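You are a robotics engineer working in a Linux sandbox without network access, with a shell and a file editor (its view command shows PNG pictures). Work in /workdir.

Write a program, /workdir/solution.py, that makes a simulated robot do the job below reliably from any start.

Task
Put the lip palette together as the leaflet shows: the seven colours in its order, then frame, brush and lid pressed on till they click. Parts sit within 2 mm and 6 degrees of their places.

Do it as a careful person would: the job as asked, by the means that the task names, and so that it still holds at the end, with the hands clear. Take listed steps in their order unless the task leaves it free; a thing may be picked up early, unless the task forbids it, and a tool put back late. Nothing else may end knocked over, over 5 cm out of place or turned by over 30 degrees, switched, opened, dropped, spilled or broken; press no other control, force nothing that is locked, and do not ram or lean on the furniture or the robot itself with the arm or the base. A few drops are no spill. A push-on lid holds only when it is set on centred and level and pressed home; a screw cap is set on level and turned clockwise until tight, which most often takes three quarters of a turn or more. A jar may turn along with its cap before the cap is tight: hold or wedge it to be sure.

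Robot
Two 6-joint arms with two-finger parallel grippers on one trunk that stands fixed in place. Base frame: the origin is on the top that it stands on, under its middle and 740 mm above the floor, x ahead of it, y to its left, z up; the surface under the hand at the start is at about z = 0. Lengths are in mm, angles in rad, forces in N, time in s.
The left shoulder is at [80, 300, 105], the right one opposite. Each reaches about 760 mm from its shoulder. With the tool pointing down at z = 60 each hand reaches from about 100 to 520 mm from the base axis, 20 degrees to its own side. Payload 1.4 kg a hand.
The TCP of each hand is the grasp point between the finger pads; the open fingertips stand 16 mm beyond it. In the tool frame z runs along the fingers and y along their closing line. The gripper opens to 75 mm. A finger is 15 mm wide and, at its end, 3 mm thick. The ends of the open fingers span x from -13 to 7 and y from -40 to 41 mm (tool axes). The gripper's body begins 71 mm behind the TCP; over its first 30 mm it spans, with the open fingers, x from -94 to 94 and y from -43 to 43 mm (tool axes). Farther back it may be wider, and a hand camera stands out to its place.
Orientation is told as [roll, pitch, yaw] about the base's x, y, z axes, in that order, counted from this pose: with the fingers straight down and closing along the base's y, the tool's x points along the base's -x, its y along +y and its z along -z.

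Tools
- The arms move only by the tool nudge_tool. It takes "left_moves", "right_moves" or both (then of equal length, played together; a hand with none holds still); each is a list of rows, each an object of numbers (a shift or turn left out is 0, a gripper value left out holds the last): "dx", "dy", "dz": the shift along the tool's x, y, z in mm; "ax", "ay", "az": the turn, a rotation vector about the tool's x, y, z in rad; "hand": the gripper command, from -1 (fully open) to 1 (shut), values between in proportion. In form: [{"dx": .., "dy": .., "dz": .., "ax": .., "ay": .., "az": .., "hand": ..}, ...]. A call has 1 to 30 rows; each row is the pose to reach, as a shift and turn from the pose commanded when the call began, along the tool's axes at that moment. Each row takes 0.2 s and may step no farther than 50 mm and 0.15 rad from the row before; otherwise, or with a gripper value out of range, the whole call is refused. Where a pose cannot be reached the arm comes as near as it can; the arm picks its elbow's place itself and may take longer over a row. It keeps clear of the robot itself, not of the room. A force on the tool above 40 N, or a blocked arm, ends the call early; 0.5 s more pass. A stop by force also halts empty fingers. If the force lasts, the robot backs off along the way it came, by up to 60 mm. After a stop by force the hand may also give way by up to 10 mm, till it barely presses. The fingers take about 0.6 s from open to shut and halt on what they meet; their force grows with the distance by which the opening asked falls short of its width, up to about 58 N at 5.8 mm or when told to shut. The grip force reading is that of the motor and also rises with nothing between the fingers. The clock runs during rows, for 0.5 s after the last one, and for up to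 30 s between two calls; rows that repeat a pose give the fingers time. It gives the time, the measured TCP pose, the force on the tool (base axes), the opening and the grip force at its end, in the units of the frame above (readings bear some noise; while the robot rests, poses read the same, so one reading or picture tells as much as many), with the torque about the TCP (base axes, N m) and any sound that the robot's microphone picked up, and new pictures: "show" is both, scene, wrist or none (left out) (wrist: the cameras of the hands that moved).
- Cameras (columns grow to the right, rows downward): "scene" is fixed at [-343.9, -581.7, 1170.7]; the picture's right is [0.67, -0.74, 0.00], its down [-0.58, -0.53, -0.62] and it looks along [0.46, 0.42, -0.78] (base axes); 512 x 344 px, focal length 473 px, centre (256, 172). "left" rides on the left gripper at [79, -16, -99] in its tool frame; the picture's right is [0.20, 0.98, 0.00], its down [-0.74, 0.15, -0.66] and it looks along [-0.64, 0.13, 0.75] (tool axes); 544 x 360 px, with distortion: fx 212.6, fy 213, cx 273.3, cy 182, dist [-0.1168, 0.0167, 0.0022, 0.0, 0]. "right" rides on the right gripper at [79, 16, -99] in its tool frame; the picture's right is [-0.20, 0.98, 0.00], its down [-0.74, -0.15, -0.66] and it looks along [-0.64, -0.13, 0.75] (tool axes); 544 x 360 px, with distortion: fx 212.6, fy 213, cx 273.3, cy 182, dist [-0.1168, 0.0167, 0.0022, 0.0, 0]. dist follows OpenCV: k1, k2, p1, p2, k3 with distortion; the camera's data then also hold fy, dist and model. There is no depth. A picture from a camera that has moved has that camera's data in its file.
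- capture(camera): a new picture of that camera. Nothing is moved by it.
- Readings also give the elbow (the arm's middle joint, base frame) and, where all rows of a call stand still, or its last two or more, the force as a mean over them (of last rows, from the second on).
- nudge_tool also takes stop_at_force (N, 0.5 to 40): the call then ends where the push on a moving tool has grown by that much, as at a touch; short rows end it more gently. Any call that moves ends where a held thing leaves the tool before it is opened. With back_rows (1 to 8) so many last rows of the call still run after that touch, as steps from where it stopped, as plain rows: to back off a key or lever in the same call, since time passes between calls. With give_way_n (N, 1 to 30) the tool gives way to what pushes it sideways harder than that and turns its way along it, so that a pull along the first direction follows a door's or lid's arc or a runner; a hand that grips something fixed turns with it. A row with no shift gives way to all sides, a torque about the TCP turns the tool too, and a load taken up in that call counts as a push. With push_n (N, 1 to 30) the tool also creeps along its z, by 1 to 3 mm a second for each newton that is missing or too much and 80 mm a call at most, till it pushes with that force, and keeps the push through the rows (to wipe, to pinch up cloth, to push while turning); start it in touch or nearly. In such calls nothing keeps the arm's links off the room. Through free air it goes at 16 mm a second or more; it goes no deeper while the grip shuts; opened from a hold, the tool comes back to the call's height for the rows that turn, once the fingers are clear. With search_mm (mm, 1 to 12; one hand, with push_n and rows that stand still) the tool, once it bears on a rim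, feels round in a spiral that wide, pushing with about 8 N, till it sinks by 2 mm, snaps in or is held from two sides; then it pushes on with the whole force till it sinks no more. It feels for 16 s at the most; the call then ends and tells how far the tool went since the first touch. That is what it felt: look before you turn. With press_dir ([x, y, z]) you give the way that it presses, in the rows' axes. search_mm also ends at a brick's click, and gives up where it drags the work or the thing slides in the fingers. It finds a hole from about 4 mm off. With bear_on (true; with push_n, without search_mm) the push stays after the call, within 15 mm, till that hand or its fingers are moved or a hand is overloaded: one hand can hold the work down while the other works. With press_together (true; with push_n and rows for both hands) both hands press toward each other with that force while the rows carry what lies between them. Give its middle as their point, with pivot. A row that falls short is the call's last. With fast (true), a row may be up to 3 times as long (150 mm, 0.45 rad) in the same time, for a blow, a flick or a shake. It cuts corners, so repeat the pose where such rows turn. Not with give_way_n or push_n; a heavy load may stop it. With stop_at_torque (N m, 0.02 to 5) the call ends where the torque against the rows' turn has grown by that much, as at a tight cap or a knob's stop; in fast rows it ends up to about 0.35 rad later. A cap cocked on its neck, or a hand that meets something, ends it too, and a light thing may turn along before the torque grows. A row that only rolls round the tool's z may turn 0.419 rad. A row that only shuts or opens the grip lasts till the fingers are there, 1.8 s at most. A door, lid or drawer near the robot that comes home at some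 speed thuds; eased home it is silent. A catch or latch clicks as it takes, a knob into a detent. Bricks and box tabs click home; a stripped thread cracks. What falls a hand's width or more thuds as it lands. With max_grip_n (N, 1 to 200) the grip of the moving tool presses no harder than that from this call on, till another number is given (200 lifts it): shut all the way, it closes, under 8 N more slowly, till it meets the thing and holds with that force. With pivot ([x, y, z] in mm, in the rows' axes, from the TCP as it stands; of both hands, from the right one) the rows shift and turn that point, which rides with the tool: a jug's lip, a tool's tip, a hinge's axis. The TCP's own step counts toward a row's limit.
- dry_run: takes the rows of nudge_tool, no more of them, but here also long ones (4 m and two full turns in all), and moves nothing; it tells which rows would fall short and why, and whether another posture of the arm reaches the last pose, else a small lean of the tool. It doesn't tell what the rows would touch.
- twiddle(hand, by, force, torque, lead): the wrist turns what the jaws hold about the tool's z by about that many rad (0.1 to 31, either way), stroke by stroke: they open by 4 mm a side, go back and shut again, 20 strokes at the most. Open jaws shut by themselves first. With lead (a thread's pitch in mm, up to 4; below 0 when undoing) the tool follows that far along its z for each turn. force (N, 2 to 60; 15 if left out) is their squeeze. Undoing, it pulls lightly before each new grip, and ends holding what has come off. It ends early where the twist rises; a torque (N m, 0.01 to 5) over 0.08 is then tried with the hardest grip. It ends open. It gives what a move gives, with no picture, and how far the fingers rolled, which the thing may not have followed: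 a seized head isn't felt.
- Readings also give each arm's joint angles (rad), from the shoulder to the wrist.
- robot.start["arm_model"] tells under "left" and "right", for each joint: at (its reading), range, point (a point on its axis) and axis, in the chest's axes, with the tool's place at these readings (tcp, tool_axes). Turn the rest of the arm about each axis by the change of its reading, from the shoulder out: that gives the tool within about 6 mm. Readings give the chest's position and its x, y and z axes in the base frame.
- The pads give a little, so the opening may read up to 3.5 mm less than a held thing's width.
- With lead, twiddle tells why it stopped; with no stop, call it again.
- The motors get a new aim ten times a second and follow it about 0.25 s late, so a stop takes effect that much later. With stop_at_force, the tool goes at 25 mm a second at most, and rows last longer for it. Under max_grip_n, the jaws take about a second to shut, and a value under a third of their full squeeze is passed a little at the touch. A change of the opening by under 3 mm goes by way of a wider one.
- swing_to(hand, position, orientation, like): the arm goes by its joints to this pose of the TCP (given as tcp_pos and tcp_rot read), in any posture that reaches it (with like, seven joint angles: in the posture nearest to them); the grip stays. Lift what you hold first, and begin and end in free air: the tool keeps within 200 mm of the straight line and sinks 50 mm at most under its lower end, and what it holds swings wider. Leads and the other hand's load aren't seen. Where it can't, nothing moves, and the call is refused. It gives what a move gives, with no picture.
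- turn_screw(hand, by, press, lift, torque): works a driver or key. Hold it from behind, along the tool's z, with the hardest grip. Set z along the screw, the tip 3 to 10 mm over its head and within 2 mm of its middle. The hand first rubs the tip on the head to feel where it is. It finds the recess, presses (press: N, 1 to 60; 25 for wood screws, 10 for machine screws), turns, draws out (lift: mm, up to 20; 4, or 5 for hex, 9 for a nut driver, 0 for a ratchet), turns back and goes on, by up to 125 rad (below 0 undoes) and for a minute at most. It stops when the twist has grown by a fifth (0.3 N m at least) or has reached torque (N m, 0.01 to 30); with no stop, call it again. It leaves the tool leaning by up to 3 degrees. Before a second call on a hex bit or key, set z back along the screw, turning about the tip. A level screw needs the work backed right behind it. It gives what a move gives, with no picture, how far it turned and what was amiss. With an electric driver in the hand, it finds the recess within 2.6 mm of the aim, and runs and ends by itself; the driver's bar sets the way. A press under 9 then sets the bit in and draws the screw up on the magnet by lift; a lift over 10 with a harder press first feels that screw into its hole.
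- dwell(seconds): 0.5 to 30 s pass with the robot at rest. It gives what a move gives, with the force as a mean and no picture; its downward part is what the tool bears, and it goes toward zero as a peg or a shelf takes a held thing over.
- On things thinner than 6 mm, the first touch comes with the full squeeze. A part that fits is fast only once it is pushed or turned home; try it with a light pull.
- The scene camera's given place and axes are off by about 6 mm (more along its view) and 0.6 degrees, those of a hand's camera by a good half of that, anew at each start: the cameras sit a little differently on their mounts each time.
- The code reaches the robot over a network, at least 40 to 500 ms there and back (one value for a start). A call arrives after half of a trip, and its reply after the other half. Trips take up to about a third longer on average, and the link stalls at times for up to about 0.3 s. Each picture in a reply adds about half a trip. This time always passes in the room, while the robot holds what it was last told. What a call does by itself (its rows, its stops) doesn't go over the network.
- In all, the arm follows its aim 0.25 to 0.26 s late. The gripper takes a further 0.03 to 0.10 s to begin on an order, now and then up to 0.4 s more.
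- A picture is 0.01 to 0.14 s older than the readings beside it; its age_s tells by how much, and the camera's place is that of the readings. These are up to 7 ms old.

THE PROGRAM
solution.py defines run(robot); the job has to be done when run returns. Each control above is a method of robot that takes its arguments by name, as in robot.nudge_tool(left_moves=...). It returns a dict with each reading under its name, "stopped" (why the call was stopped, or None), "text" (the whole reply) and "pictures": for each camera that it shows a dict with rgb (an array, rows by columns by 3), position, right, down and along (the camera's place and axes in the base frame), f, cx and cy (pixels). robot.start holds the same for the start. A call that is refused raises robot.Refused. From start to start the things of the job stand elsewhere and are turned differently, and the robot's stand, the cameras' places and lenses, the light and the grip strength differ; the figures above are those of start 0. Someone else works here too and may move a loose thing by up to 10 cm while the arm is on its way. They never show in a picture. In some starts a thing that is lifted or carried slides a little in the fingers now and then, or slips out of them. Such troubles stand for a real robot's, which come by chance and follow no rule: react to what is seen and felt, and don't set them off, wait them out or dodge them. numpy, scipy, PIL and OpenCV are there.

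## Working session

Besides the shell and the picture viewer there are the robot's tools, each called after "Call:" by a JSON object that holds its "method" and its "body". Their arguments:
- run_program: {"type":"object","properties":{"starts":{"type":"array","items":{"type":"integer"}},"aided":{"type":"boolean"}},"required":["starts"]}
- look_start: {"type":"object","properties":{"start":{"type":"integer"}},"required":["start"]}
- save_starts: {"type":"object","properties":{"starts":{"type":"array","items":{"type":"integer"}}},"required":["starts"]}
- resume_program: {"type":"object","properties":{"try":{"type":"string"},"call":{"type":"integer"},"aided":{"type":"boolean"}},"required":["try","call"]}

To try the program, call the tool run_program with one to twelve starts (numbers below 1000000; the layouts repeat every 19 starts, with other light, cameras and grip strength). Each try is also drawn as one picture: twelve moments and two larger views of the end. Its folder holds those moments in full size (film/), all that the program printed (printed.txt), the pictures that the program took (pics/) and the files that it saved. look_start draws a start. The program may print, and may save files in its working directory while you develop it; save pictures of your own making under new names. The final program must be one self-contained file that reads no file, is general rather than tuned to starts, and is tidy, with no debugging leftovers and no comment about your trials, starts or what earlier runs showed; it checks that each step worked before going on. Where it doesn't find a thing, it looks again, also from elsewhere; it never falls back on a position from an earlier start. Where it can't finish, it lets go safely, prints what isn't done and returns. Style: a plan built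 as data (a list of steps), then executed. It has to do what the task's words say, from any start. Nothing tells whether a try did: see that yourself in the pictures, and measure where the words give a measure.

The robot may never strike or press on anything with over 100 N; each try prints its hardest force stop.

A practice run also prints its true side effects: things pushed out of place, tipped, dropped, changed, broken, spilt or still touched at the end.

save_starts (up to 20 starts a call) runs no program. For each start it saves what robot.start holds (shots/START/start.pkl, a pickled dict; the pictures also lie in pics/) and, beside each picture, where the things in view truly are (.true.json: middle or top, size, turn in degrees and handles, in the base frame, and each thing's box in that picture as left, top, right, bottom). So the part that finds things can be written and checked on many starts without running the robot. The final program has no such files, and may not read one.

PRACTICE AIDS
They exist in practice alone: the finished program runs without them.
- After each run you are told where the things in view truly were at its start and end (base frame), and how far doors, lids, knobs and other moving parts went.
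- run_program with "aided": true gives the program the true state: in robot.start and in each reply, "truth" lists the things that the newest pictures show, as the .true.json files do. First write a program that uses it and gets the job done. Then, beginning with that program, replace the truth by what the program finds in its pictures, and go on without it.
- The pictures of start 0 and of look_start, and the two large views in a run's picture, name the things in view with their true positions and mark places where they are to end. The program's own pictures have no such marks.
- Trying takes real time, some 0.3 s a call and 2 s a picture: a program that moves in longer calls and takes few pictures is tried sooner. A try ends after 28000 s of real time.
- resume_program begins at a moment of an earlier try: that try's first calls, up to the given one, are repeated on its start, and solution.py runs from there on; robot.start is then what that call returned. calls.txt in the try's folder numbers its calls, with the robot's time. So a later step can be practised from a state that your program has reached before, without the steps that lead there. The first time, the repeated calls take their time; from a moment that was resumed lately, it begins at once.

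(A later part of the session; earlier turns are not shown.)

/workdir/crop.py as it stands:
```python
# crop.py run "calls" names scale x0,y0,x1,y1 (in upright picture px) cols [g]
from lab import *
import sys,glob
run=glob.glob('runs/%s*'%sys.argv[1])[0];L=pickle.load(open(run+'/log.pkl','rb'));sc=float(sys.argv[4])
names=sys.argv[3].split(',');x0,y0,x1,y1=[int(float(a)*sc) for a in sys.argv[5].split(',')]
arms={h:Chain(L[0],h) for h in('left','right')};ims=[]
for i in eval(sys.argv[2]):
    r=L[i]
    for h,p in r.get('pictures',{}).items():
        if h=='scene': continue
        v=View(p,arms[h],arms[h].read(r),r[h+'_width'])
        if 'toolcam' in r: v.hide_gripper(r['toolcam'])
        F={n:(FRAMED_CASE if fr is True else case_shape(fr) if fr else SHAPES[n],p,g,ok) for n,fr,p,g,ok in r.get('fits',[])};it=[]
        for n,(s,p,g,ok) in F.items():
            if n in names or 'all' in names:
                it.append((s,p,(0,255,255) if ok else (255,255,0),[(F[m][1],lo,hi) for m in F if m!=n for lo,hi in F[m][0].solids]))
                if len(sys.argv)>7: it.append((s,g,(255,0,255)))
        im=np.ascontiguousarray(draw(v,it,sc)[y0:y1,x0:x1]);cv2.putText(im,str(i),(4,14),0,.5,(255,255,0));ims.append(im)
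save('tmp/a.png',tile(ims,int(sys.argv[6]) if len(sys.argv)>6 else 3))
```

Call:
{"method": "run_program", "body": {"starts": [20,23,31,35,24,25], "aided": true}}

```text
start 20: the program ran to its end; ended at 675 s after 176 calls; force stops 0; side effects: none; picture: runs/024_start20/film.png
truly, at the start (base frame, mm): palette case middle [391.0, -25.0, 5.0], turned -104.0 degrees; beige colour pan middle [359.0, 150.0, 12.0], turned -37.0 degrees; gold colour pan middle [272.0, -20.0, 7.0], turned 116.0 degrees; orange colour pan middle [166.0, -55.0, 7.0], turned -167.0 degrees; pink colour pan middle [302.0, 162.0, 12.0], turned -109.0 degrees; red colour pan middle [160.0, 185.0, 7.0], turned -123.0 degrees; purple colour pan middle [278.0, 208.0, 12.0], turned 3.0 degrees; brown colour pan middle [166.0, 258.0, 7.0], turned 32.0 degrees; palette frame middle [275.0, -329.0, 15.0], turned -80.0 degrees; lip brush middle [436.0, -301.0, 19.0], turned -80.0 degrees; clear palette lid middle [363.0, -313.0, 13.0], turned -80.0 degrees; refill tray middle [354.0, 248.0, 5.0], turned -93.0 degrees; cover tray middle [350.0, -316.0, 10.0], turned -80.0 degrees; palette leaflet middle [609.0, -52.0, 133.0], turned -88.0 degrees
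truly, at the end (base frame, mm): palette case middle [391.0, -26.0, 5.0], turned -104.0 degrees; beige colour pan middle [416.0, 51.0, 12.0], turned 76.0 degrees; gold colour pan middle [409.0, 25.0, 12.0], turned 76.0 degrees; orange colour pan middle [403.0, -1.0, 12.0], turned 76.0 degrees; pink colour pan middle [396.0, -27.0, 12.0], turned 76.0 degrees; red colour pan middle [389.0, -53.0, 12.0], turned 76.0 degrees; purple colour pan middle [383.0, -80.0, 12.0], turned -104.0 degrees; brown colour pan middle [376.0, -105.0, 12.0], turned 76.0 degrees; palette frame middle [391.0, -26.0, 15.0], turned -104.0 degrees; lip brush middle [373.0, -21.0, 24.0], turned -104.0 degrees; clear palette lid middle [391.0, -26.0, 24.0], turned -104.0 degrees; cover tray middle [350.0, -316.0, 10.0], turned -80.0 degrees; refill tray middle [354.0, 248.0, 5.0], turned -93.0 degrees
The palette is put together.

start 23: the program ran to its end; ended at 749 s after 196 calls; force stops 0; side effects: none; picture: runs/024_start23/film.png
truly, at the start (base frame, mm): palette case middle [315.0, 270.0, 5.0], turned -90.0 degrees; beige colour pan middle [395.0, 492.0, 12.0], turned 169.0 degrees; gold colour pan middle [159.0, 465.0, 7.0], turned 146.0 degrees; orange colour pan middle [189.0, 391.0, 7.0], turned 144.0 degrees; pink colour pan middle [392.0, 304.0, 7.0], turned 167.0 degrees; red colour pan middle [377.0, 377.0, 7.0], turned -22.0 degrees; purple colour pan middle [213.0, 679.0, 7.0], turned -54.0 degrees; brown colour pan middle [168.0, 334.0, 7.0], turned 172.0 degrees; palette frame middle [169.0, 152.0, 10.0], turned 41.0 degrees; lip brush middle [386.0, 13.0, 19.0], turned -76.0 degrees; clear palette lid middle [314.0, -4.0, 13.0], turned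 -76.0 degrees; refill tray middle [345.0, 535.0, 5.0], turned -90.0 degrees; cover tray middle [300.0, -7.0, 10.0], turned -76.0 degrees
truly, at the end (base frame, mm): palette case middle [315.0, 270.0, 5.0], turned -90.0 degrees; beige colour pan middle [320.0, 351.0, 12.0], turned 90.0 degrees; gold colour pan middle [321.0, 324.0, 12.0], turned -90.0 degrees; orange colour pan middle [321.0, 297.0, 12.0], turned -90.0 degrees; pink colour pan middle [321.0, 270.0, 12.0], turned 90.0 degrees; red colour pan middle [321.0, 243.0, 12.0], turned -90.0 degrees; purple colour pan middle [321.0, 216.0, 12.0], turned 90.0 degrees; brown colour pan middle [321.0, 189.0, 12.0], turned 90.0 degrees; palette frame middle [315.0, 270.0, 15.0], turned -90.0 degrees; lip brush middle [297.0, 270.0, 24.0], turned 90.0 degrees; clear palette lid middle [315.0, 270.0, 24.0], turned 90.0 degrees; refill tray middle [345.0, 535.0, 5.0], turned -90.0 degrees; palette leaflet middle [586.0, 336.0, 133.0], turned -89.0 degrees
press_on: the lid has been moved
press_on: the lid sits badly in the fingers
The palette is put together.

start 31: the program ran to its end; ended at 773 s after 194 calls; force stops 0; side effects: none; picture: runs/024_start31/film.png
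truly, at the start (base frame, mm): palette case middle [331.0, -48.0, 5.0], turned 171.0 degrees; beige colour pan middle [427.0, 339.0, 12.0], turned 34.0 degrees; gold colour pan middle [371.0, 252.0, 12.0], turned 23.0 degrees; orange colour pan middle [134.0, 295.0, 7.0], turned 22.0 degrees; pink colour pan middle [146.0, 192.0, 7.0], turned -8.0 degrees; red colour pan middle [265.0, 283.0, 12.0], turned 168.0 degrees; purple colour pan middle [185.0, 63.0, 7.0], turned -64.0 degrees; brown colour pan middle [367.0, 301.0, 12.0], turned 9.0 degrees; palette frame middle [276.0, -280.0, 15.0], turned -91.0 degrees; lip brush middle [440.0, -282.0, 19.0], turned -91.0 degrees; clear palette lid middle [366.0, -281.0, 13.0], turned -91.0 degrees; refill tray middle [353.0, 260.0, 5.0], turned -94.0 degrees; cover tray middle [352.0, -281.0, 10.0], turned -91.0 degrees; palette leaflet middle [609.0, -40.0, 133.0], turned -88.0 degrees
truly, at the end (base frame, mm): palette case middle [331.0, -49.0, 5.0], turned 171.0 degrees; beige colour pan middle [410.0, -66.0, 12.0], turned 171.0 degrees; gold colour pan middle [384.0, -62.0, 12.0], turned -9.0 degrees; orange colour pan middle [357.0, -58.0, 12.0], turned -9.0 degrees; pink colour pan middle [330.0, -54.0, 12.0], turned -9.0 degrees; red colour pan middle [303.0, -50.0, 12.0], turned 171.0 degrees; purple colour pan middle [277.0, -46.0, 12.0], turned 171.0 degrees; brown colour pan middle [250.0, -42.0, 12.0], turned -9.0 degrees; palette frame middle [331.0, -49.0, 15.0], turned 171.0 degrees; lip brush middle [334.0, -31.0, 24.0], turned 172.0 degrees; clear palette lid middle [331.0, -49.0, 24.0], turned 171.0 degrees; cover tray middle [352.0, -281.0, 10.0], turned -91.0 degrees; refill tray middle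 [353.0, 260.0, 5.0], turned -94.0 degrees
The palette is put together.

start 35: the program ran to its end; ended at 552 s after 251 calls; force stops 0; side effects: none; picture: runs/024_start35/film.png
truly, at the start (base frame, mm): palette case middle [334.0, 188.0, 5.0], turned -66.0 degrees; beige colour pan middle [145.0, 349.0, 7.0], turned -47.0 degrees; gold colour pan middle [336.0, 399.0, 12.0], turned -9.0 degrees; orange colour pan middle [430.0, 465.0, 12.0], turned -72.0 degrees; pink colour pan middle [438.0, 126.0, 7.0], turned -169.0 degrees; red colour pan middle [232.0, 268.0, 7.0], turned 142.0 degrees; purple colour pan middle [405.0, 370.0, 12.0], turned 90.0 degrees; brown colour pan middle [90.0, 437.0, 7.0], turned -95.0 degrees; palette frame middle [135.0, 44.0, 10.0], turned 97.0 degrees; lip brush middle [442.0, -101.0, 19.0], turned -95.0 degrees; clear palette lid middle [369.0, -94.0, 13.0], turned -95.0 degrees; refill tray middle [345.0, 435.0, 5.0], turned -90.0 degrees; cover tray middle [355.0, -93.0, 10.0], turned -95.0 degrees; palette leaflet middle [618.0, 134.0, 133.0], turned -89.0 degrees
truly, at the end (base frame, mm): palette case middle [334.0, 188.0, 5.0], turned -66.0 degrees; beige colour pan middle [306.0, 265.0, 12.0], turned -66.0 degrees; gold colour pan middle [317.0, 240.0, 12.0], turned -66.0 degrees; orange colour pan middle [328.0, 216.0, 12.0], turned 114.0 degrees; pink colour pan middle [340.0, 191.0, 12.0], turned 114.0 degrees; red colour pan middle [351.0, 166.0, 12.0], turned 114.0 degrees; purple colour pan middle [361.0, 141.0, 12.0], turned -66.0 degrees; brown colour pan middle [373.0, 117.0, 12.0], turned 114.0 degrees; palette frame middle [177.0, 42.0, 10.0], turned 90.0 degrees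; lip brush middle [442.0, -101.0, 19.0], turned -95.0 degrees; clear palette lid middle [369.0, -94.0, 13.0], turned -95.0 degrees; refill tray middle [345.0, 435.0, 5.0], turned -90.0 degrees
lay: the beige has been moved
press_on: the left arm did not get there: stopped in row 8 (left hand): the held thing left the tool; the commanded pose is now the measured one
press_on: the frame has left the fingers
press_on: the left arm has no free way to [159.  71.  45.]
press_on: the left arm has no free way to [159.  71.  45.]
press_on: the left arm has no free way to [159.  71.  45.]
press_on: the left arm has no free way to [159.  71.  45.]
press_on: the left arm has no free way to [159.  71.  45.]
press_on: the left arm has no free way to [159.  71.  45.]
press_on: the left arm has no free way to [159.  71.  45.]
Not done: ('press_on', 'frame')

start 24: the program ran to its end; ended at 620 s after 158 calls; force stops 0; side effects: none; picture: runs/024_start24/film.png
truly, at the start (base frame, mm): palette case middle [356.0, -8.0, 5.0], turned 63.0 degrees; beige colour pan middle [383.0, 170.0, 12.0], turned 152.0 degrees; gold colour pan middle [316.0, 297.0, 12.0], turned -79.0 degrees; orange colour pan middle [212.0, 320.0, 7.0], turned -130.0 degrees; pink colour pan middle [433.0, 172.0, 12.0], turned -70.0 degrees; red colour pan middle [417.0, 295.0, 12.0], turned 173.0 degrees; purple colour pan middle [459.0, 249.0, 12.0], turned 84.0 degrees; brown colour pan middle [175.0, 248.0, 7.0], turned 5.0 degrees; palette frame middle [286.0, -306.0, 15.0], turned -91.0 degrees; lip brush middle [450.0, -310.0, 19.0], turned -91.0 degrees; clear palette lid middle [376.0, -308.0, 13.0], turned -91.0 degrees; cover tray middle [362.0, -308.0, 10.0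], turned -91.0 degrees; refill tray middle [358.0, 247.0, 5.0], turned -85.0 degrees; palette leaflet middle [603.0, -38.0, 133.0], turned -89.0 degrees
truly, at the end (base frame, mm): palette case middle [356.0, -8.0, 5.0], turned 63.0 degrees; beige colour pan middle [314.0, -78.0, 12.0], turned 63.0 degrees; gold colour pan middle [326.0, -53.0, 12.0], turned -117.0 degrees; orange colour pan middle [338.0, -30.0, 12.0], turned 63.0 degrees; pink colour pan middle [350.0, -6.0, 12.0], turned -117.0 degrees; red colour pan middle [363.0, 18.0, 12.0], turned -117.0 degrees; purple colour pan middle [375.0, 43.0, 12.0], turned 63.0 degrees; brown colour pan middle [387.0, 67.0, 12.0], turned 63.0 degrees; palette frame middle [356.0, -8.0, 15.0], turned 63.0 degrees; lip brush middle [372.0, -17.0, 24.0], turned -116.0 degrees; clear palette lid middle [356.0, -8.0, 24.0], turned -117.0 degrees; cover tray middle [362.0, -308.0, 10.0], turned -91.0 degrees; refill tray middle [358.0, 247.0, 5.0], turned -85.0 degrees
lay: the gold has been moved
The palette is put together.

start 25: the program ran to its end; ended at 809 s after 224 calls; force stops 0; side effects: none; picture: runs/024_start25/film.png
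truly, at the start (base frame, mm): palette case middle [318.0, -115.0, 5.0], turned 96.0 degrees; beige colour pan middle [227.0, 327.0, 7.0], turned -9.0 degrees; gold colour pan middle [409.0, -28.0, 7.0], turned 83.0 degrees; orange colour pan middle [165.0, 94.0, 7.0], turned -79.0 degrees; pink colour pan middle [250.0, 161.0, 12.0], turned -108.0 degrees; red colour pan middle [424.0, 242.0, 12.0], turned -125.0 degrees; purple colour pan middle [443.0, 80.0, 12.0], turned -97.0 degrees; brown colour pan middle [366.0, 183.0, 12.0], turned -117.0 degrees; palette frame middle [193.0, -110.0, 10.0], turned 112.0 degrees; lip brush middle [431.0, -384.0, 19.0], turned -96.0 degrees; clear palette lid middle [358.0, -376.0, 13.0], turned -96.0 degrees; cover tray middle [344.0, -375.0, 10.0], turned -96.0 degrees; refill tray middle [348.0, 184.0, 5.0], turned -90.0 degrees; palette leaflet middle [613.0, -84.0, 133.0], turned -94.0 degrees
truly, at the end (base frame, mm): palette case middle [317.0, -115.0, 5.0], turned 96.0 degrees; beige colour pan middle [319.0, -197.0, 12.0], turned -85.0 degrees; gold colour pan middle [316.0, -169.0, 12.0], turned 96.0 degrees; orange colour pan middle [314.0, -143.0, 12.0], turned -84.0 degrees; pink colour pan middle [311.0, -116.0, 12.0], turned -84.0 degrees; red colour pan middle [309.0, -89.0, 12.0], turned 96.0 degrees; purple colour pan middle [306.0, -62.0, 12.0], turned -84.0 degrees; brown colour pan middle [303.0, -35.0, 12.0], turned 96.0 degrees; palette frame middle [317.0, -115.0, 15.0], turned 96.0 degrees; lip brush middle [335.0, -113.0, 24.0], turned -84.0 degrees; clear palette lid middle [317.0, -115.0, 24.0], turned -84.0 degrees; cover tray middle [344.0, -375.0, 10.0], turned -96.0 degrees; refill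 tray middle [348.0, 183.0, 5.0], turned -90.0 degrees
lay: the beige has been moved
The palette is put together.
```

```bash
cd /workdir; python3 sm.py 024; sed -n '/step 10/,$p' runs/024_start35/out.txt | cut -c1-220 | awk '/ALLOWS/{n++; if(n>14) next} {print}' | head -60
```

```text
024_start20 [0] [1] 
  [2@19] -0.1 -0.1 [3] -0.2 -0.2 [4] -1.1 -1.1 [5] lean0.12 -1.2 -1.2 [6] lean0.12 -1.3 -1.3 [7] lean0.24 -0.8 -0.8 [8] lean0.12 relay@107 lean0.12 -0.1 -0.1 
  [9@129] [10] snap@144/2 [11] snap@155/1 [12] snap@171/9 [13] 
    176 >> The palette is put together.
    end t894
024_start23 [0] [1] 
  [2@23] -0.2 -0.2 [3] -0.5 -0.5 [4] -0.0 -0.0 [5] 0.2 0.2 [6] 3.4 3.4 1.5 1.5 [7] 0.1 0.1 [8] lean0.12 relay@106 0.2 0.2 
  [9@123] [10] slid@131(0.8,0.5,-0.1) slid@133(0.,-2.7,1.6) snap@136/1 [11] lean0.12 snap@148/-0 [12] ADOPT-lid@153 
    154 >> press_on: the lid has been moved
    slid@162(1.4,-6.6,-4.8) slid@163(0.2,1.2,-0.8) slid@164(-0.1,-2.5,1.2) slid@171(-0.3,-0.1,-5.5) 
    171 >> press_on: the lid sits badly in the fingers
    relay@171 slid@175(0.9,-4.8,3.2) ADOPT-lid@177 slid@186(-0.4,-2.4,2.8) slid@188(-0.3,-0.8,-0.4) snap@191/11 [13] 
    196 >> The palette is put together.
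    end t1020
024_start24 [0] [1] 
  [2@21] lean0.12 ADOPT-case@29 !cas@30 -1.1 -1.1 [3] ADOPT-gold@35 
    36 >> lay: the gold has been moved
    -1.2 -1.2 [4] lean0.24 -0.6 -0.6 [5] -1.5 -1.9 -1.9 [6] -1.6 -2.1 -2.1 [7] lean0.12 -0.8 -0.8 [8] -0.6 -0.6 
  [9@108] [10] snap@125/0 [11] snap@136/-0 [12] snap@153/9 [13] 
    158 >> The palette is put together.
    end t852
024_start25 [0] [1] 
  [2@21] relay@29 lean0.12 ADOPT-beige@43 
    44 >> lay: the beige has been moved
    relay@84 -2.0 -2.2 -2.2 [3] 0.3 0.3 [4] -1.1 -1.1 [5] lean0.24 slid@131(0.4,0.9,-0.1) -1.5 -1.4 -1.4 [6] lean0.12 -0.8 -0.8 [7] lean0.12 slid@157(0.1,-0.9,0.1) 0.2 0.2 [8] lean0.12 slid@168(-0.,-3.3,-0.) 0.0 0.0 
  [9@172] [10] slid@181(-0.5,0.2,-0.1) snap@194/3 [11] snap@205/1 [12] snap@219/10 [13] 
    224 >> The palette is put together.
    end t1003
024_start31 [0] [1] 
  [2@21] lean0.36 relay@28 -1.2 -1.2 [3] lean0.24 -1.2 -1.2 [4] lean0.48 relay@70 -1.4 -2.0 -2.0 [5] lean0.12 0.4 0.4 [6] lean0.12 -0.9 -0.9 [7] -1.2 -1.2 [8] -1.3 -1.3 
  [9@144] [10] snap@159/2 [11] !cas@164 snap@172/2 [12] !cas@177 snap@189/8 [13] 
    194 >> The palette is put together.
    end t980
024_start35 [0] [1] 
  [2@19] lean0.48 ADOPT-beige@21 
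    126 >> lay: the beige has been moved
    0.0 0.0 [3] -1.3 -1.3 [4] slid@155(0.6,0.6,0.) -1.2 -1.2 [5] 0.3 0.3 [6] -1.1 -1.1 [7] -1.5 -1.4 -1.4 [8] lean0.24 0.1 0.1 
  [9@212] [10] STOP@220 
    220 >> press_on: the left arm did not get there: stopped in row 8 (left hand): the held thing left the tool; the commanded pose is now the measu
    relay@221 
    226 >> press_on: the frame has left the fingers
    ADOPT-frame@229 slid@236(0.4,-4.8,-4.7) relay@236 
    236 >> press_on: the left arm has no free way to [159.  71.  45.]
    relay@238 
    238 >> press_on: the left arm has no free way to [159.  71.  45.]
    relay@238 
    238 >> press_on: the left arm has no free way to [159.  71.  45.]
    relay@238 
    238 >> press_on: the left arm has no free way to [159.  71.  45.]
    relay@238 
    238 >> press_on: the left arm has no free way to [159.  71.  45.]
    relay@238 
    238 >> press_on: the left arm has no free way to [159.  71.  45.]
    relay@238 
    238 >> press_on: the left arm has no free way to [159.  71.  45.]
    relay@238 
    251 >> Not done: ('press_on', 'frame')
    end t812
== step 10 ('press_on', 'frame') after call 214 t686 
   ALLOWS left [131.1  64.1  18.7] lean 0.00 (8,) True
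   PICK frame left lean 0.00 w 58.0
216 l nuP [130.8  63.8  64. ] Fz-0 w75  cas:0.55/80 fra:0.54/182/m9 | T [135  44   0] 97 t0 d [-1.1 -0.5  0.3] -0.5
217 l nuP [130.6  65.4  36.4] Fz0 w75  cas:0.53/50 fra:0.51/185 | T [135  44   0] 97 t0 d [-1.1 -0.4  0.3] -0.5
218 l nu [131.6  65.1  18.2] Fz-0 w75  | T [135  44   0] 97 t0 d [-1.1 -0.4  0.3] -0.5
219 l nu [131.6  65.1  18. ] Fz-1 w57  | T [135  44   0] 97 t0 d [-0.9 -0.4  0.3] -0.4
220 l nuP [132.1  65.7  44.6] Fz0 w18 STOP stopped in row 8 (left hand): the held thing left the tool; the commanded pose is now the measured one | T [134  46   0] 96 t0 d [ 0.6 -1.7 26.9] 0.7
>> press_on: the left arm did not get there: stopped in row 8 (left hand): the held thing left the tool; the commanded pose is now the measured one
221 l nu [131.2  66.6  75.8] Fz-1 w0  | T [134  46   0] 96 t0 d [-0.3 -0.7 58. ] 0.6
   ALLOWS left [160.1  71.8  17.7] lean 0.00 (0,) True
   SETDOWN [180.  80.   0.]
223 l nu [131.2  66.5  75.8] Fz-1 w0  | T [134  46   0] 96 t0 d [-0.3 -0.8 58. ] 0.6
224 l sw [131.4  66.2  77. ] Fz-1 w0  | T [134  46   0] 96 t0 d [-0.1 -1.1 59.2] 0.6
225 l nu [160.   73.2  40.9] Fz1 w0  | T [134  46   0] 96 t0 d [45.9 35.2 23.1] -73.5
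226 l nuP [160.6  71.9  41.2] Fz-0 w0  | T [134  46   0] 96 t0 d [46.8 35.  23.5] -73.1
>> press_on: the frame has left the fingers
227 l nu [160.5  73.   41.3] Fz-0 w14  | T [134  46   0] 96 t0
228 l nu [159.3  73.3  74.4] Fz-1 w14  | T [134  46   0] 96 t0
229 l nu [169.5 102.5 119.5] Fz-1 w14  | T [134  46   0] 96 t0
   ADOPT frame v 230 q0.60 n185 m56 None -> [134.5  44.9  -0.1] 96.0 [134.0, 46.0, 10.0] 96.0
230 l nuP [169.5 102.1 120.1] Fz-1 w14  cas:0.51/185 | T [134  46   0] 96 t0 d [ 0.5 -1.1 -0.1] 0.2
   ALLOWS left [132.2  66.1  18.4] lean 0.00 (8,) True
   PICK frame left lean 0.00 w 58.0
232 l nuP [132.   65.6  62.8] Fz1 w75  cas:0.55/79 fra:0.54/182 | T [134  46   0] 96 t0 d [ 0.8 -1.  -0. ] 0.2
233 l nuP [131.9  66.3  35.8] Fz1 w75  cas:0.53/48 fra:0.52/185 | T [134  46   0] 96 t0 d [ 0.8 -0.8 -0.1] 0.2
234 l nu [132.1  66.4  18.2] Fz-1 w75  | T [134  46   0] 96 t0 d [ 0.8 -0.8 -0.1] 0.2
235 l nu [132.2  66.3  18.3] Fz-1 w57  | T [135  46   0] 96 t0 d [-0.5 -0.8 -0.1] 0.2
236 l nuP [132.3  66.2  43.4] Fz-1 w57  !fra:0.52/177/m38 ~fra:0.56/177/m37 SLID[ 0.4 -0.3 -4.8  1.1 -4.7 -0.1] cas:0.52/60 | T [135  45  12] 96 t5 d [0.2 0.8 8.3] 0.2
   ALLOWS left [159.3  70.6  21.4] lean 0.08 (0,) True
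   SETDOWN [180.  80.   0.]
>> press_on: the left arm has no free way to [159.  71.  45.]
238 l nu [132.1  66.7  76.2] Fz-2 w57  | T [135  46  44] 96 t5 d [-0.4  0.2  8.9] 0.0
   ALLOWS left [159.3  70.6  21.4] lean 0.08 (0,) True
   SETDOWN [180.  80.   0.]
>> press_on: the left arm has no free way to [159.  71.  45.]
   ALLOWS left [159.3  70.6  21.4] lean 0.08 (0,) True
   SETDOWN [180.  80.   0.]
>> press_on: the left arm has no free way to [159.  71.  45.]
   ALLOWS left [159.3  70.6  21.4] lean 0.08 (0,) True
   SETDOWN [180.  80.   0.]
>> press_on: the left arm has no free way to [159.  71.  45.]
   ALLOWS left [159.3  70.6  21.4] lean 0.08 (0,) True
   SETDOWN [180.  80.   0.]
>> press_on: the left arm has no free way to [159.  71.  45.]
   ALLOWS left [159.3  70.6  21.4] lean 0.08 (0,) True
   SETDOWN [180.  80.   0.]
>> press_on: the left arm has no free way to [159.  71.  45.]
   ALLOWS left [159.3  70.6  21.4] lean 0.08 (0,) True
   SETDOWN [180.  80.   0.]
>> press_on: the left arm has no free way to [159.  71.  45.]
   ALLOWS left [179.3  62.7  21.4] lean 0.08 (0,) True
   SETDOWN [180.  40.   0.]
246 l nuP [179.4  63.7  44.3] Fz-0 w57  cas:0.56/63 fra:0.56/198 | T [179  41  22] 90 t1 d [ 1.2 -0.6  1.1] 0.1
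247 l nu [178.5  62.9  21.8] Fz4 w57  | T [179  41   0] 90 t1 d [ 0.2 -1.   0. ] -0.2
248 l nu [178.8  62.9  22.5] Fz-0 w70  | T [177  42   0] 90 t0 d [ 2.2 -2.   0. ] -0.2
249 l nuP [178.7  63.9  50.2] Fz-0 w70  cas:0.55/68 fra:0.50/185 | T [177  42   0] 90 t0 d [ 1.3 -1.5  0. ] 0.2
250 l nu [335.4 438.3 110.6] Fz-0 w75  | T [177  42   0] 90 t0 d [ 1.3 -1.5  0. ] 0.2
251 l nu [210.3 589.1 130.4] Fz0 w75  | T [177  42   0] 90 t0 d [ 1.3 -1.5  0. ] 0.2
>> Not done: ('press_on', 'frame')
```

```bash
cd /workdir && sed -n '/step 12/,$p' runs/024_start23/out.txt | cut -c1-240; sed -n '/step 6/,/step 7/p' runs/024_start23/out.txt | cut -c1-200 | tail -12
```

```text
== step 12 ('press_on', 'lid') after call 151 t829 
   PICK lid left lean 0.00 w 58.0
152 l nu [319.1  73.8  77.6] Fz-1 w75  | T [315  -4   5] -76 t0 d [-0.3  1.3 -0.6] -0.5
153 l nuP [310.5  18.1  69.2] Fz1 w75  lid:0.71/68 | T [315  -4   5] -76 t0 d [-0.4  1.3 -0.6] -0.5
   ADOPT lid v 154 q0.68 n49 m17 [314.6  -2.7   4.4] -> [270.6 -11.9   4.8] 103.0 [270.0, -8.0, 13.0] -77.0
154 l nuP [309.2  18.3  40.5] Fz-1 w75  !lid:0.12/68 | T [270  -8   5] -77 t0 d [ 0.6 -3.9 -0.2] 0.2
>> press_on: the lid has been moved
155 l nu [308.8  19.4  71.5] Fz0 w75  | T [270  -8   5] -77 t0 d [ 0.6 -3.9 -0.2] 0.2
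   PICK lid left lean 0.00 w 58.0
156 l nuP [266.    9.   69.8] Fz-1 w75  lid:0.60/68 | T [270  -8   5] -77 t0 d [ 0.6 -4.6 -0.2] 0.1
157 l nuP [266.6   8.9  42.2] Fz0 w75  lid:0.65/68 | T [270  -8   5] -77 t0 d [ 0.5 -4.6 -0.3] 0.1
158 l nu [266.1   8.3  24.4] Fz-0 w75  | T [270  -8   5] -77 t0 d [ 0.5 -4.6 -0.3] 0.1
159 l nu [266.    8.8  24.7] Fz-0 w58  | T [269  -8   5] -77 t0 d [ 2.  -4.5 -0.3] 0.3
160 l nuP [266.8  10.   48.8] Fz-1 w58  lid:0.59/50 | T [270  -7  28] -77 t0 d [ 1.3 -4.6  0.5] 0.3
161 l nu [271.8 216.6  68.2] Fz1 w58  | T [278 228  49] 65 t1 inC [ 42. -37.] dC [-7.   2.5 -0.9] -0.6
162 l nuP [253.4 250.6  60.4] Fz-1 w58  !lid:0.39/47 ~lid:0.48/59/m70 SLID[ 1.4  0.4 -6.6 -0.3 -4.8  0.3] cas:0.64/129 | T [253 264  31] 91 t2 inC [  6. -62.] dC [-6.6  0.   3.3] -0.4
163 l nuP [252.7 248.   58.4] Fz-1 w58  lid:0.52/57 SLID[ 0.2  0.4  1.2 -0.4 -0.8  0.3] cas:0.64/130 | T [252 262  30] 90 t2 inC [  8. -63.] dC [-6.9  0.2  4.6] 0.0
164 l nuP [313.3 249.   56.1] Fz-2 w58  lid:0.63/59/m10 SLID[-0.1 -0.7 -2.5  0.1  1.2 -0.3] | T [313 264  27] 90 t3 inC [ 6. -2.] dC [-6.7 -0.5  3.4] -0.5
165 l nu [315.4 247.5  41.6] Fz1 w58  | T [315 263  15] 90 t1 inC [7. 0.] dC [-5.4 -0.6  0.3] -0.2
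166 l nu [315.7 247.5  41.1] Fz6 w58  | T [315 262  15] 90 t1 inC [8. 0.] dC [-6.3  0.1 -0.3] -0.3
167 l nu [315.6 247.4  40.5] Fz10 w58  | T [315 262  15] 90 t1 inC [8. 0.] dC [-6.2  0.1 -0.9] -0.3
168 l nu [315.7 247.3  40.4] Fz14 w58  | T [315 262  15] 90 t1 inC [8. 0.] dC [-6.   0.2 -1.2] -0.3
169 l nu [315.6 246.9  40. ] Fz21 w58  | T [315 262  15] 90 t1 inC [8. 0.] dC [-5.4  0.3 -1.6] -0.4
170 l nu [315.7 248.5  59.9] Fz1 w58  | T [315 264  32] 90 t2 inC [6. 0.] dC [-5.7 -0.3  1.7] 0.1
171 l nuP [254.4 248.9  66.7] Fz-0 w58  !lid:0.35/58 ~lid:0.55/57/m41 SLID[-0.3  1.4 -0.1 -0.  -5.5  0.9] | T [254 264  37] 90 t1 inC [  6. -61.] dC [-6.8  0.9  3.3] 1.0
>> press_on: the lid sits badly in the fingers
   ALLOWS left [222.1 265.2  23.9] lean 0.17 (0,) False
   SETDOWN [420. 280.   0.]
173 l nu [299.  274.7  87.4] Fz-2 w58  | T [313 271  46] -2 t6 inC [-1. -2.] dC [ 1.1  5.4 13.4] 0.4
174 l nu [422.9 303.7  49. ] Fz1 w58  | T [422 286  16] -91 t4 inC [-16. 107.] dC [ 9.4 -2.2  8.9] 0.6
175 l nuP [421.5 305.7  46. ] Fz-0 w58  cas:0.45/140 lid:0.52/58 ~lid:0.64/60/m40 SLID[ 0.9 -1.3 -4.8 -0.2  3.2 -1. ] | T [421 286  12] -91 t4 inC [-16. 106.] dC [6.1 0.1 6.1] -0.1
176 l nu [421.1 303.6  28.8] Fz2 w58  | T [420 285   0] -90 t0 inC [-15. 105.] dC [6.  0.6 0.1] -0.2
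177 l nu [421.  303.2  26.2] Fz0 w71  | T [420 285   0] -90 t0 inC [-15. 105.] dC [6.  0.6 0.1] -0.2
   ADOPT lid v 178 q0.86 n62 m34 [420.9 281.3  -0. ] -> [420.9 287.8  -0. ] 90.0 [420.0, 285.0, 8.0] -90.0
178 l nuP [421.2 304.3  53.8] Fz-1 w71  cas:0.44/124 lid:0.74/64 | T [420 285   0] -90 t0 inC [-15. 105.] dC [-0.6  1.   0.1] -0.3
   PICK lid left lean 0.00 w 58.0
179 l nu [378.1 279.3  60.2] Fz-1 w75  | T [420 285   0] -90 t0 inC [-15. 105.] dC [-0.6  1.   0.1] -0.3
180 l nuP [420.3 265.6  63.5] Fz0 w75  cas:0.67/117 lid:0.85/68 | T [420 285   0] -90 t0 inC [-15. 105.] dC [ 0.1  1.1 -0.2] -0.5
181 l nuP [420.5 265.3  37.8] Fz-1 w75  cas:0.67/109 lid:0.81/68 | T [420 285   0] -90 t0 inC [-15. 105.] dC [ 0.2  1.  -0.3] -0.5
182 l nu [421.6 266.2  19.9] Fz1 w75  | T [420 285   0] -90 t0 inC [-15. 105.] dC [ 0.2  1.  -0.3] -0.5
183 l nu [421.4 265.7  19.9] Fz-0 w58  | T [421 285   0] -90 t0 inC [-15. 106.] dC [ 0.2  0.7 -0.3] -0.6
184 l nuP [420.3 266.2  45.2] Fz-1 w58  lid:0.83/51 cas:0.64/123 | T [420 286  25] -90 t0 inC [-16. 105.] dC [ 0.6  0.5 -0.8] -0.1
185 l nu [292.8 275.9  71.8] Fz-1 w58  | T [313 269  43] 165 t3 inC [ 1. -2.] dC [0.1 0.5 8. ] 0.0
186 l nuP [250.9 291.8  60.8] Fz-2 w58  lid:0.50/50 SLID[-0.4  0.1 -2.4 -0.5  2.8 -0.1] cas:0.55/128 | T [251 269  33] 90 t3 inC [  1. -64.] dC [-0.9 -0.6  4.6] -0.6
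187 l nuP [251.6 293.6  56. ] Fz-1 w58  lid:0.63/58 cas:0.57/126 | T [252 270  34] 90 t0 inC [  0. -63.] dC [-0.3 -0.2  0.4] 0.1
188 l nuP [314.  294.   55.2] Fz-1 w58  lid:0.74/59 SLID[-0.3 -0.1 -0.8 -0.1 -0.4  0. ] | T [314 270  32] 90 t1 inC [ 0. -1.] dC [-0.4  0.4  1.1] -0.0
189 l nu [314.5 293.8  38.2] Fz3 w58  | T [315 270  16] 90 t0 inC [0. 0.] dC [-0.4  0.  -0.1] -0.0
190 l nu [314.3 293.8  37.9] Fz7 w58  | T [315 270  16] 90 t1 inC [0. 0.] dC [-0.5 -0.1 -0.6] -0.0
191 l nu [314.7 294.   36.6] Fz11 w58  heard: snap | T [315 270  15] 90 t1 inC [0. 0.]
192 l nu [314.8 294.1  37.2] Fz1 w58  | T [315 270  15] 90 t1 inC [0. 0.]
193 l nu [314.2 293.8  36.6] Fz1 w72  | T [315 270  15] 90 t0 inC [0. 0.]
194 l nu [314.4 293.3  66.3] Fz1 w72  | T [315 270  15] 90 t0 inC [0. 0.]
== step 13 ('withdraw',) after call 194 t1015 
195 l nu [235.8 562.3 126.2] Fz0 w75  | T [315 270  15] 90 t0 inC [0. 0.]
196 l nu [210.9 590.8 130.1] Fz0 w75  | T [315 270  15] 90 t0 inC [0. 0.]
>> The palette is put together.
end t1020
72 l nuP [378.3 377.4  36.4] Fz0 w45  cas:0.63/208 red:0.74/40 | T [377 377   0] -22 t0 inC [-107.   62.] dC [ 0.3  0.3 -0.3] -0.1
73 l nu [377.4 377.9  20.3] Fz0 w45  | T [377 377   0] -22 t0 inC [-107.   62.] dC [ 0.3  0.3 -0.3] -0.1
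74 l nu [377.8 378.   20.7] Fz-1 w29  | T [377 377   0] -22 t0 inC [-107.   62.] dC [ 0.5  0.2 -0.3] -0.2
75 l nuP [377.7 377.5  45.9] Fz-1 w29  red:0.82/25 cas:0.60/217 | T [377 376  25] -22 t0 inC [-106.   62.] dC [-0.1  0.  -0.4] -0.1
76 l nuP [321.  242.6  50.1] Fz0 w29  red:0.70/25 cas:0.62/135 | T [321 242  29] -90 t1 inC [28.  6.] dC [-1.6 -0.2 -0.3] 0.3
77 l nuP [321.  242.8  35.4] Fz0 w29  red:0.69/25 cas:0.60/127 | T [321 241  14] -90 t1 inC [29.  6.] dC [-1.4 -0.3 -0.5] -0.2
78 l nu [322.3 242.1  30.5] Fz4 w29  OVER3.4 OVER3.4 | T [322 240   9] -90 t1 inC [30.  7.] dC [-1.9  0.2 -0.6] -0.1
79 l nuP [320.7 243.4  35.2] Fz-1 w29  red:0.68/25 cas:0.62/129 | T [321 242  13] -90 t1 inC [28.  6.] dC [-1.3 -0.5 -0. ] -0.1
80 l nu [322.  243.3  28.7] Fz1 w29  OVER1.5 OVER1.5 | T [321 242   7] -90 t1 inC [28.  6.]
81 l nu [321.8 243.4  27.3] Fz1 w42  | T [321 243   5] -90 t0 inC [27.  6.]
82 l nuP [322.1 242.7  54.8] Fz-0 w42  cas:0.56/159 | T [321 243   5] -90 t0 inC [27.  6.]
== step 7 ('lay', 5) after call 82 t508 
```

```bash
cd /workdir && sed -n '/step 2/,/step 3/p' runs/024_start24/out.txt | cut -c1-220; sed -n '/step 2/,/step 3/p' runs/024_start35/out.txt | cut -c1-200 | awk '/ALLOWS/{n++; if(n>6 && $NF=="False") next} {print}'; sed -n '/step 2/,/step 3/p' runs/024_start25/out.txt | cut -c1-160 | awk '/ALLOWS/{n++; if(n>3 && $NF=="False") next} {print}' | grep -v " nu \["; grep -h '!cas' runs/024_start31/out.txt | cut -c1-200
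```

```text
== step 2 ('lay', 0) after call 21 t205 ['beige', 'gold', 'orange', 'pink', 'red', 'purple', 'brown']
   PICK beige left lean 0.12 w 30.0
22 r nu [ 212.6 -590.5  130.4] Fz1 w75  | T [383 170   5] 152 t0 d [-0.8 -0.1 -0. ] -0.6
23 r nu [ 209.9 -589.7  129.7] Fz-0 w75  | T [383 170   5] 152 t0 d [-0.8 -0.1 -0. ] -0.6
24 l nu [375.9 170.9  71.7] Fz0 w75  | T [383 170   5] 152 t0 d [-0.8 -0.1 -0. ] -0.6
25 l nuP [375.9 172.7  71.8] Fz1 w75  cas:0.63/212 bei:0.58/40 | T [383 170   5] 152 t0 d [-0.5  0.3 -0. ] -0.4
26 l nuP [380.8 171.9  43. ] Fz1 w45  cas:0.61/203 bei:0.60/40 | T [383 170   5] 152 t0 d [-0.6  0.5 -0. ] -0.3
27 l nu [380.9 171.4  25.4] Fz-0 w45  | T [383 170   5] 152 t0 d [-0.6  0.5 -0. ] -0.3
28 l nu [381.6 171.1  26.4] Fz0 w29  | T [383 170   5] 152 t0 d [-0.6  0.6 -0. ] -0.2
29 l nuP [379.6 172.2  52.1] Fz0 w29  bei:0.62/24 cas:0.61/212 | T [381 171  31] 152 t0 d [-0.6  1.1 -0.5] -0.2
   ADOPT case v 30 q0.73 n109 m44 [355.1  -8.2  -0.2] -> [357.6 -11.5   0.3] 63.0 [356.0, -8.0, 5.0] 63.0
30 l nuP [312.7 -75.6  50.1] Fz0 w29  bei:0.73/25 !lid:0.05/22 !lea:0.18/25 !sec:0.34/44 !cas:0.73/110/m29 | T [312 -77  28] 63 t1 inC [-81.5   7.9] dC [0.7 0.5 0.3] -0.2
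31 l nuP [315.9 -79.9  36. ] Fz0 w29  bei:0.75/24 !lid:0.48/23 !lea:0.39/21 cas:0.74/104 | T [314 -77  14] 63 t1 inC [-80.5   6.1] dC [-0.3  0.  -0.3] -0.0
32 l nu [315.5 -79.8  25.9] Fz3 w29  OVER-1.1 OVER-1.1 | T [314 -78   5] 63 t0 inC [-81.4   5.6]
33 l nu [315.5 -79.8  25.9] Fz-0 w42  | T [315 -78   5] 63 t0 inC [-81.    4.8]
34 l nuP [315.2 -79.2  54.6] Fz0 w42  !lid:0.71/15 cas:0.70/127 | T [315 -78   5] 63 t0 inC [-81.    4.8]
== step 3 ('lay', 1) after call 34 t263 
== step 2 ('lay', 0) after call 19 t182 ['beige', 'gold', 'orange', 'pink', 'red', 'purple', 'brown']
20 r nu [ 223.  -567.1  133.7] Fz-2 w75  | T [145 349   0] -47 t0 d [-1.1 -0.2 -0. ] -2.6
21 r nu [ 210.5 -590.2  130. ] Fz-0 w75  | T [145 349   0] -47 t0 d [-1.1 -0.2 -0. ] -2.6
   ALLOWS left [143.4 349.3  20.8] lean 0.00 (8,) False
   ALLOWS left [144.3 348.2  20.8] lean 0.00 (8,) False
   ALLOWS left [144.6 347.9  21.5] lean 0.12 (8,) False
   ALLOWS left [142.2 350.8  21.3] lean 0.12 (8,) False
   ALLOWS left [143.1 349.6  21.5] lean 0.12 (8,) False
   ALLOWS left [145.5 346.8  21.3] lean 0.12 (8,) False
   ALLOWS left [149.8 353.8  21.4] lean 0.48 (0,) True
   PICK beige left lean 0.48 w 22.0
   ADOPT beige v 126 q0.71 n29 m12 [144.1 348.6  -0. ] -> [195.3 316.3  -0. ] 133.0 [195.0, 317.0, 7.0] -47.0
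126 l nuP [167.8 369.7  66.3] Fz-0 w75  cas:0.56/126 !bei:0.00/38/c46 | T [195 317   0] -47 t0 d [ 0.3 -0.7 -0. ] 0.4
>> lay: the beige has been moved
   ALLOWS left [195.8 315.8  20.8] lean 0.00 (8,) True
   PICK beige left lean 0.00 w 30.0
129 l nu [196.  315.8  64.3] Fz1 w75  | T [195 317   0] -47 t0 d [ 0.3 -0.7 -0. ] 0.4
130 l nuP [194.5 315.3  65.9] Fz-1 w75  cas:0.48/218 bei:0.66/47 | T [195 317   0] -47 t0 d [ 0.3 -0.1  0. ] 0.4
131 l nuP [195.4 316.4  36.4] Fz-0 w45  cas:0.58/67 bei:0.64/40 | T [195 317   0] -47 t0 d [0.4 0.1 0. ] 0.2
132 l nu [196.4 316.   20.3] Fz0 w45  | T [195 317   0] -47 t0 d [0.4 0.1 0. ] 0.2
133 l nu [196.7 316.1  20.5] Fz1 w30  | T [195 317   0] -47 t0 d [0.6 0.3 0. ] 0.1
134 l nuP [196.1 315.3  46.6] Fz-0 w30  bei:0.64/25 cas:0.55/74 | T [194 317  26] -47 t0 d [ 0.9 -0.6  0.1] 0.3
135 l nuP [306.9 263.2  49.3] Fz0 w30  bei:0.51/25 cas:0.48/129 | T [306 265  30] -66 t0 inC [-81.7   5.7] dC [ 0.9 -0.2 -1.4] 0.1
136 l nuP [306.8 262.4  34.6] Fz1 w30  bei:0.53/25 cas:0.49/112 | T [306 266  15] -66 t0 inC [-82.6   6.1] dC [ 1.1 -0.1 -0.6] 0.3
137 l nu [307.7 262.9  25.2] Fz2 w30  OVER0.0 OVER0.0 | T [306 264   6] -66 t0 inC [-80.8   5.3]
138 l nu [309.8 263.2  25.4] Fz1 w42  | T [306 264   5] -66 t0 inC [-80.8   5.3]
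139 l nuP [309.1 263.   53.1] Fz0 w42  cas:0.44/177 | T [306 264   5] -66 t0 inC [-80.8   5.3]
== step 3 ('lay', 1) after call 139 t310 
== step 2 ('lay', 0) after call 21 t202 ['beige', 'gold', 'orange', 'pink', 'red', 'purple', 'brown']
   ALLOWS left [229.  327.8  20.8] lean 0.00 (8,) True
   PICK beige left lean 0.00 w 22.0
25 l nuP [229.1 327.8  65. ] Fz-0 w75  bei:0.71/45 | T [227 327   0] -9 t0 d [2.2 0.2 0. ] -1.3
26 l nuP [229.9 328.9  36.7] Fz1 w37  bei:0.72/39 | T [227 327   0] -9 t0 d [2.1 0.3 0. ] -1.1
29 l nuP [228.3 327.5  46.3] Fz-0 w21  bei:0.75/22 | T [226 327  26] -10 t0 d [ 2.4  0.5 -0.2] -0.5
   ALLOWS left [180.3 159.8  20.9] lean 0.00 (0,) True
   SETDOWN [180. 160.   0.]
32 l nuP [179.7 159.8  43.5] Fz2 w21  bei:0.68/24 | T [177 159  23] -180 t1 d [ 2.3  0.5 -0.6] -0.2
35 l nuP [180.9 160.1  45.5] Fz0 w34  bei:0.70/39 | T [179 160   0] -179 t0 d [ 0.8 -0.1 -0. ] -0.5
   ALLOWS right [179.  159.9  20.8] lean 0.00 (8,) False
   ALLOWS right [178.7 159.9  21.4] lean 0.12 (8,) True
   PICK beige right lean 0.12 w 30.0
   ADOPT beige v 44 q0.78 n19 m9 [179.6 160.1  -0. ] -> [ 99.9 183.3  -0. ] -0.0 [99.0, 182.0, 7.0] -180.0
44 r nuP [172.  158.6  64.6] Fz-0 w75  !bei:0.01/41/c63 | T [ 99 182   0] -180 t0 d [ 0.9  1.3 -0. ] -0.4
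>> lay: the beige has been moved
   ALLOWS left [100.6 183.1  20.8] lean 0.00 (8,) True
   PICK beige left lean 0.00 w 34.5
80 l nuP [ 99.4 183.   65.5] Fz-0 w75  bei:0.72/47 | T [ 99 182   0] -180 t0 d [1.3 1.2 0.1] 0.1
81 l nuP [100.6 182.5  36.2] Fz1 w50  bei:0.69/40 | T [ 99 182   0] -180 t0 d [1.3 1.4 0. ] 0.1
84 l nuP [101.1 183.5  46. ] Fz-1 w30  !bei:0.36/27 ~bei:0.38/30 | T [ 94 184  26] 161 t1 d [ 6.7  0.  -0.6] 18.8
   ALLOWS left [180.1 160.   20.8] lean 0.00 (0,) True
   SETDOWN [180. 160.   0.]
86 l nuP [180.4 159.5  43.9] Fz-1 w30  !bei:0.55/27 ~bei:0.36/29 | T [175 160  24] 162 t0 d [ 6.5 -1.2 -0.7] 18.6
89 l nuP [179.4 160.8  43.4] Fz0 w43  bei:0.69/47/m12 | T [173 162   0] 161 t0 d [ 1.4  0.5 -0.2] -0.1
   ALLOWS right [175.1 162.2  20.6] lean 0.00 (8,) True
   PICK beige right lean 0.00 w 30.0
94 r nuP [175.6 162.4  66.1] Fz1 w75  bei:0.72/47 | T [173 162   0] 161 t0 d [ 0.6  0.2 -0.2] -0.0
95 r nuP [175.1 160.7  33.1] Fz-3 w45  !pin:0.76/20/c25 bei:0.72/40 | T [173 162   0] 161 t0 d [ 0.4  0.1 -0.2] 0.2
98 r nuP [173.4 162.8  48.8] Fz-0 w29  bei:0.71/24 | T [172 163  28] 161 t0 d [ 1.3 -0.3 -0.8] 0.4
100 r nuP [ 319.  -196.8   51.4] Fz1 w29  bei:0.70/24 cas:0.53/143 | T [ 319 -198   32] -85 t1 inC [-82.6   7.7] dC [ 1.7 -1.8 -2.5] 0.6
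101 r nuP [ 319.2 -198.1   35.4] Fz-0 w29  bei:0.58/24 cas:0.56/116 | T [ 319 -198   16] -84 t0 inC [-82.6   7.7] dC [ 1.3 -1.3 -2.5] -0.0
105 r nuP [ 324.2 -196.8   52.5] Fz-1 w42  cas:0.60/216 | T [ 320 -197    5] -84 t0 inC [-81.8   6.6]
== step 3 ('lay', 1) after call 105 t431 
164 r nuP [ 439.6 -282.6   76.5] Fz-0 w75  !cas:0.31/56 !lea:0.41/24 bru:0.64/60 | T [ 440 -282   19] -91 t11 d [ 0.1 -1.5  1.2] 0.0
177 r nuP [ 367.5 -303.3   67.6] Fz1 w75  !cas:0.28/32 !lea:0.24/15 lid:0.69/62 | T [ 366 -281    5] -91 t0 d [ 2.1 -1.1 -1.3] 0.1
```

```bash
cd /workdir && python3 crop.py 024_start23 "[156,157,160,162,164,171]" lid 2 130,90,420,360 3
```

```text
(no output)
```

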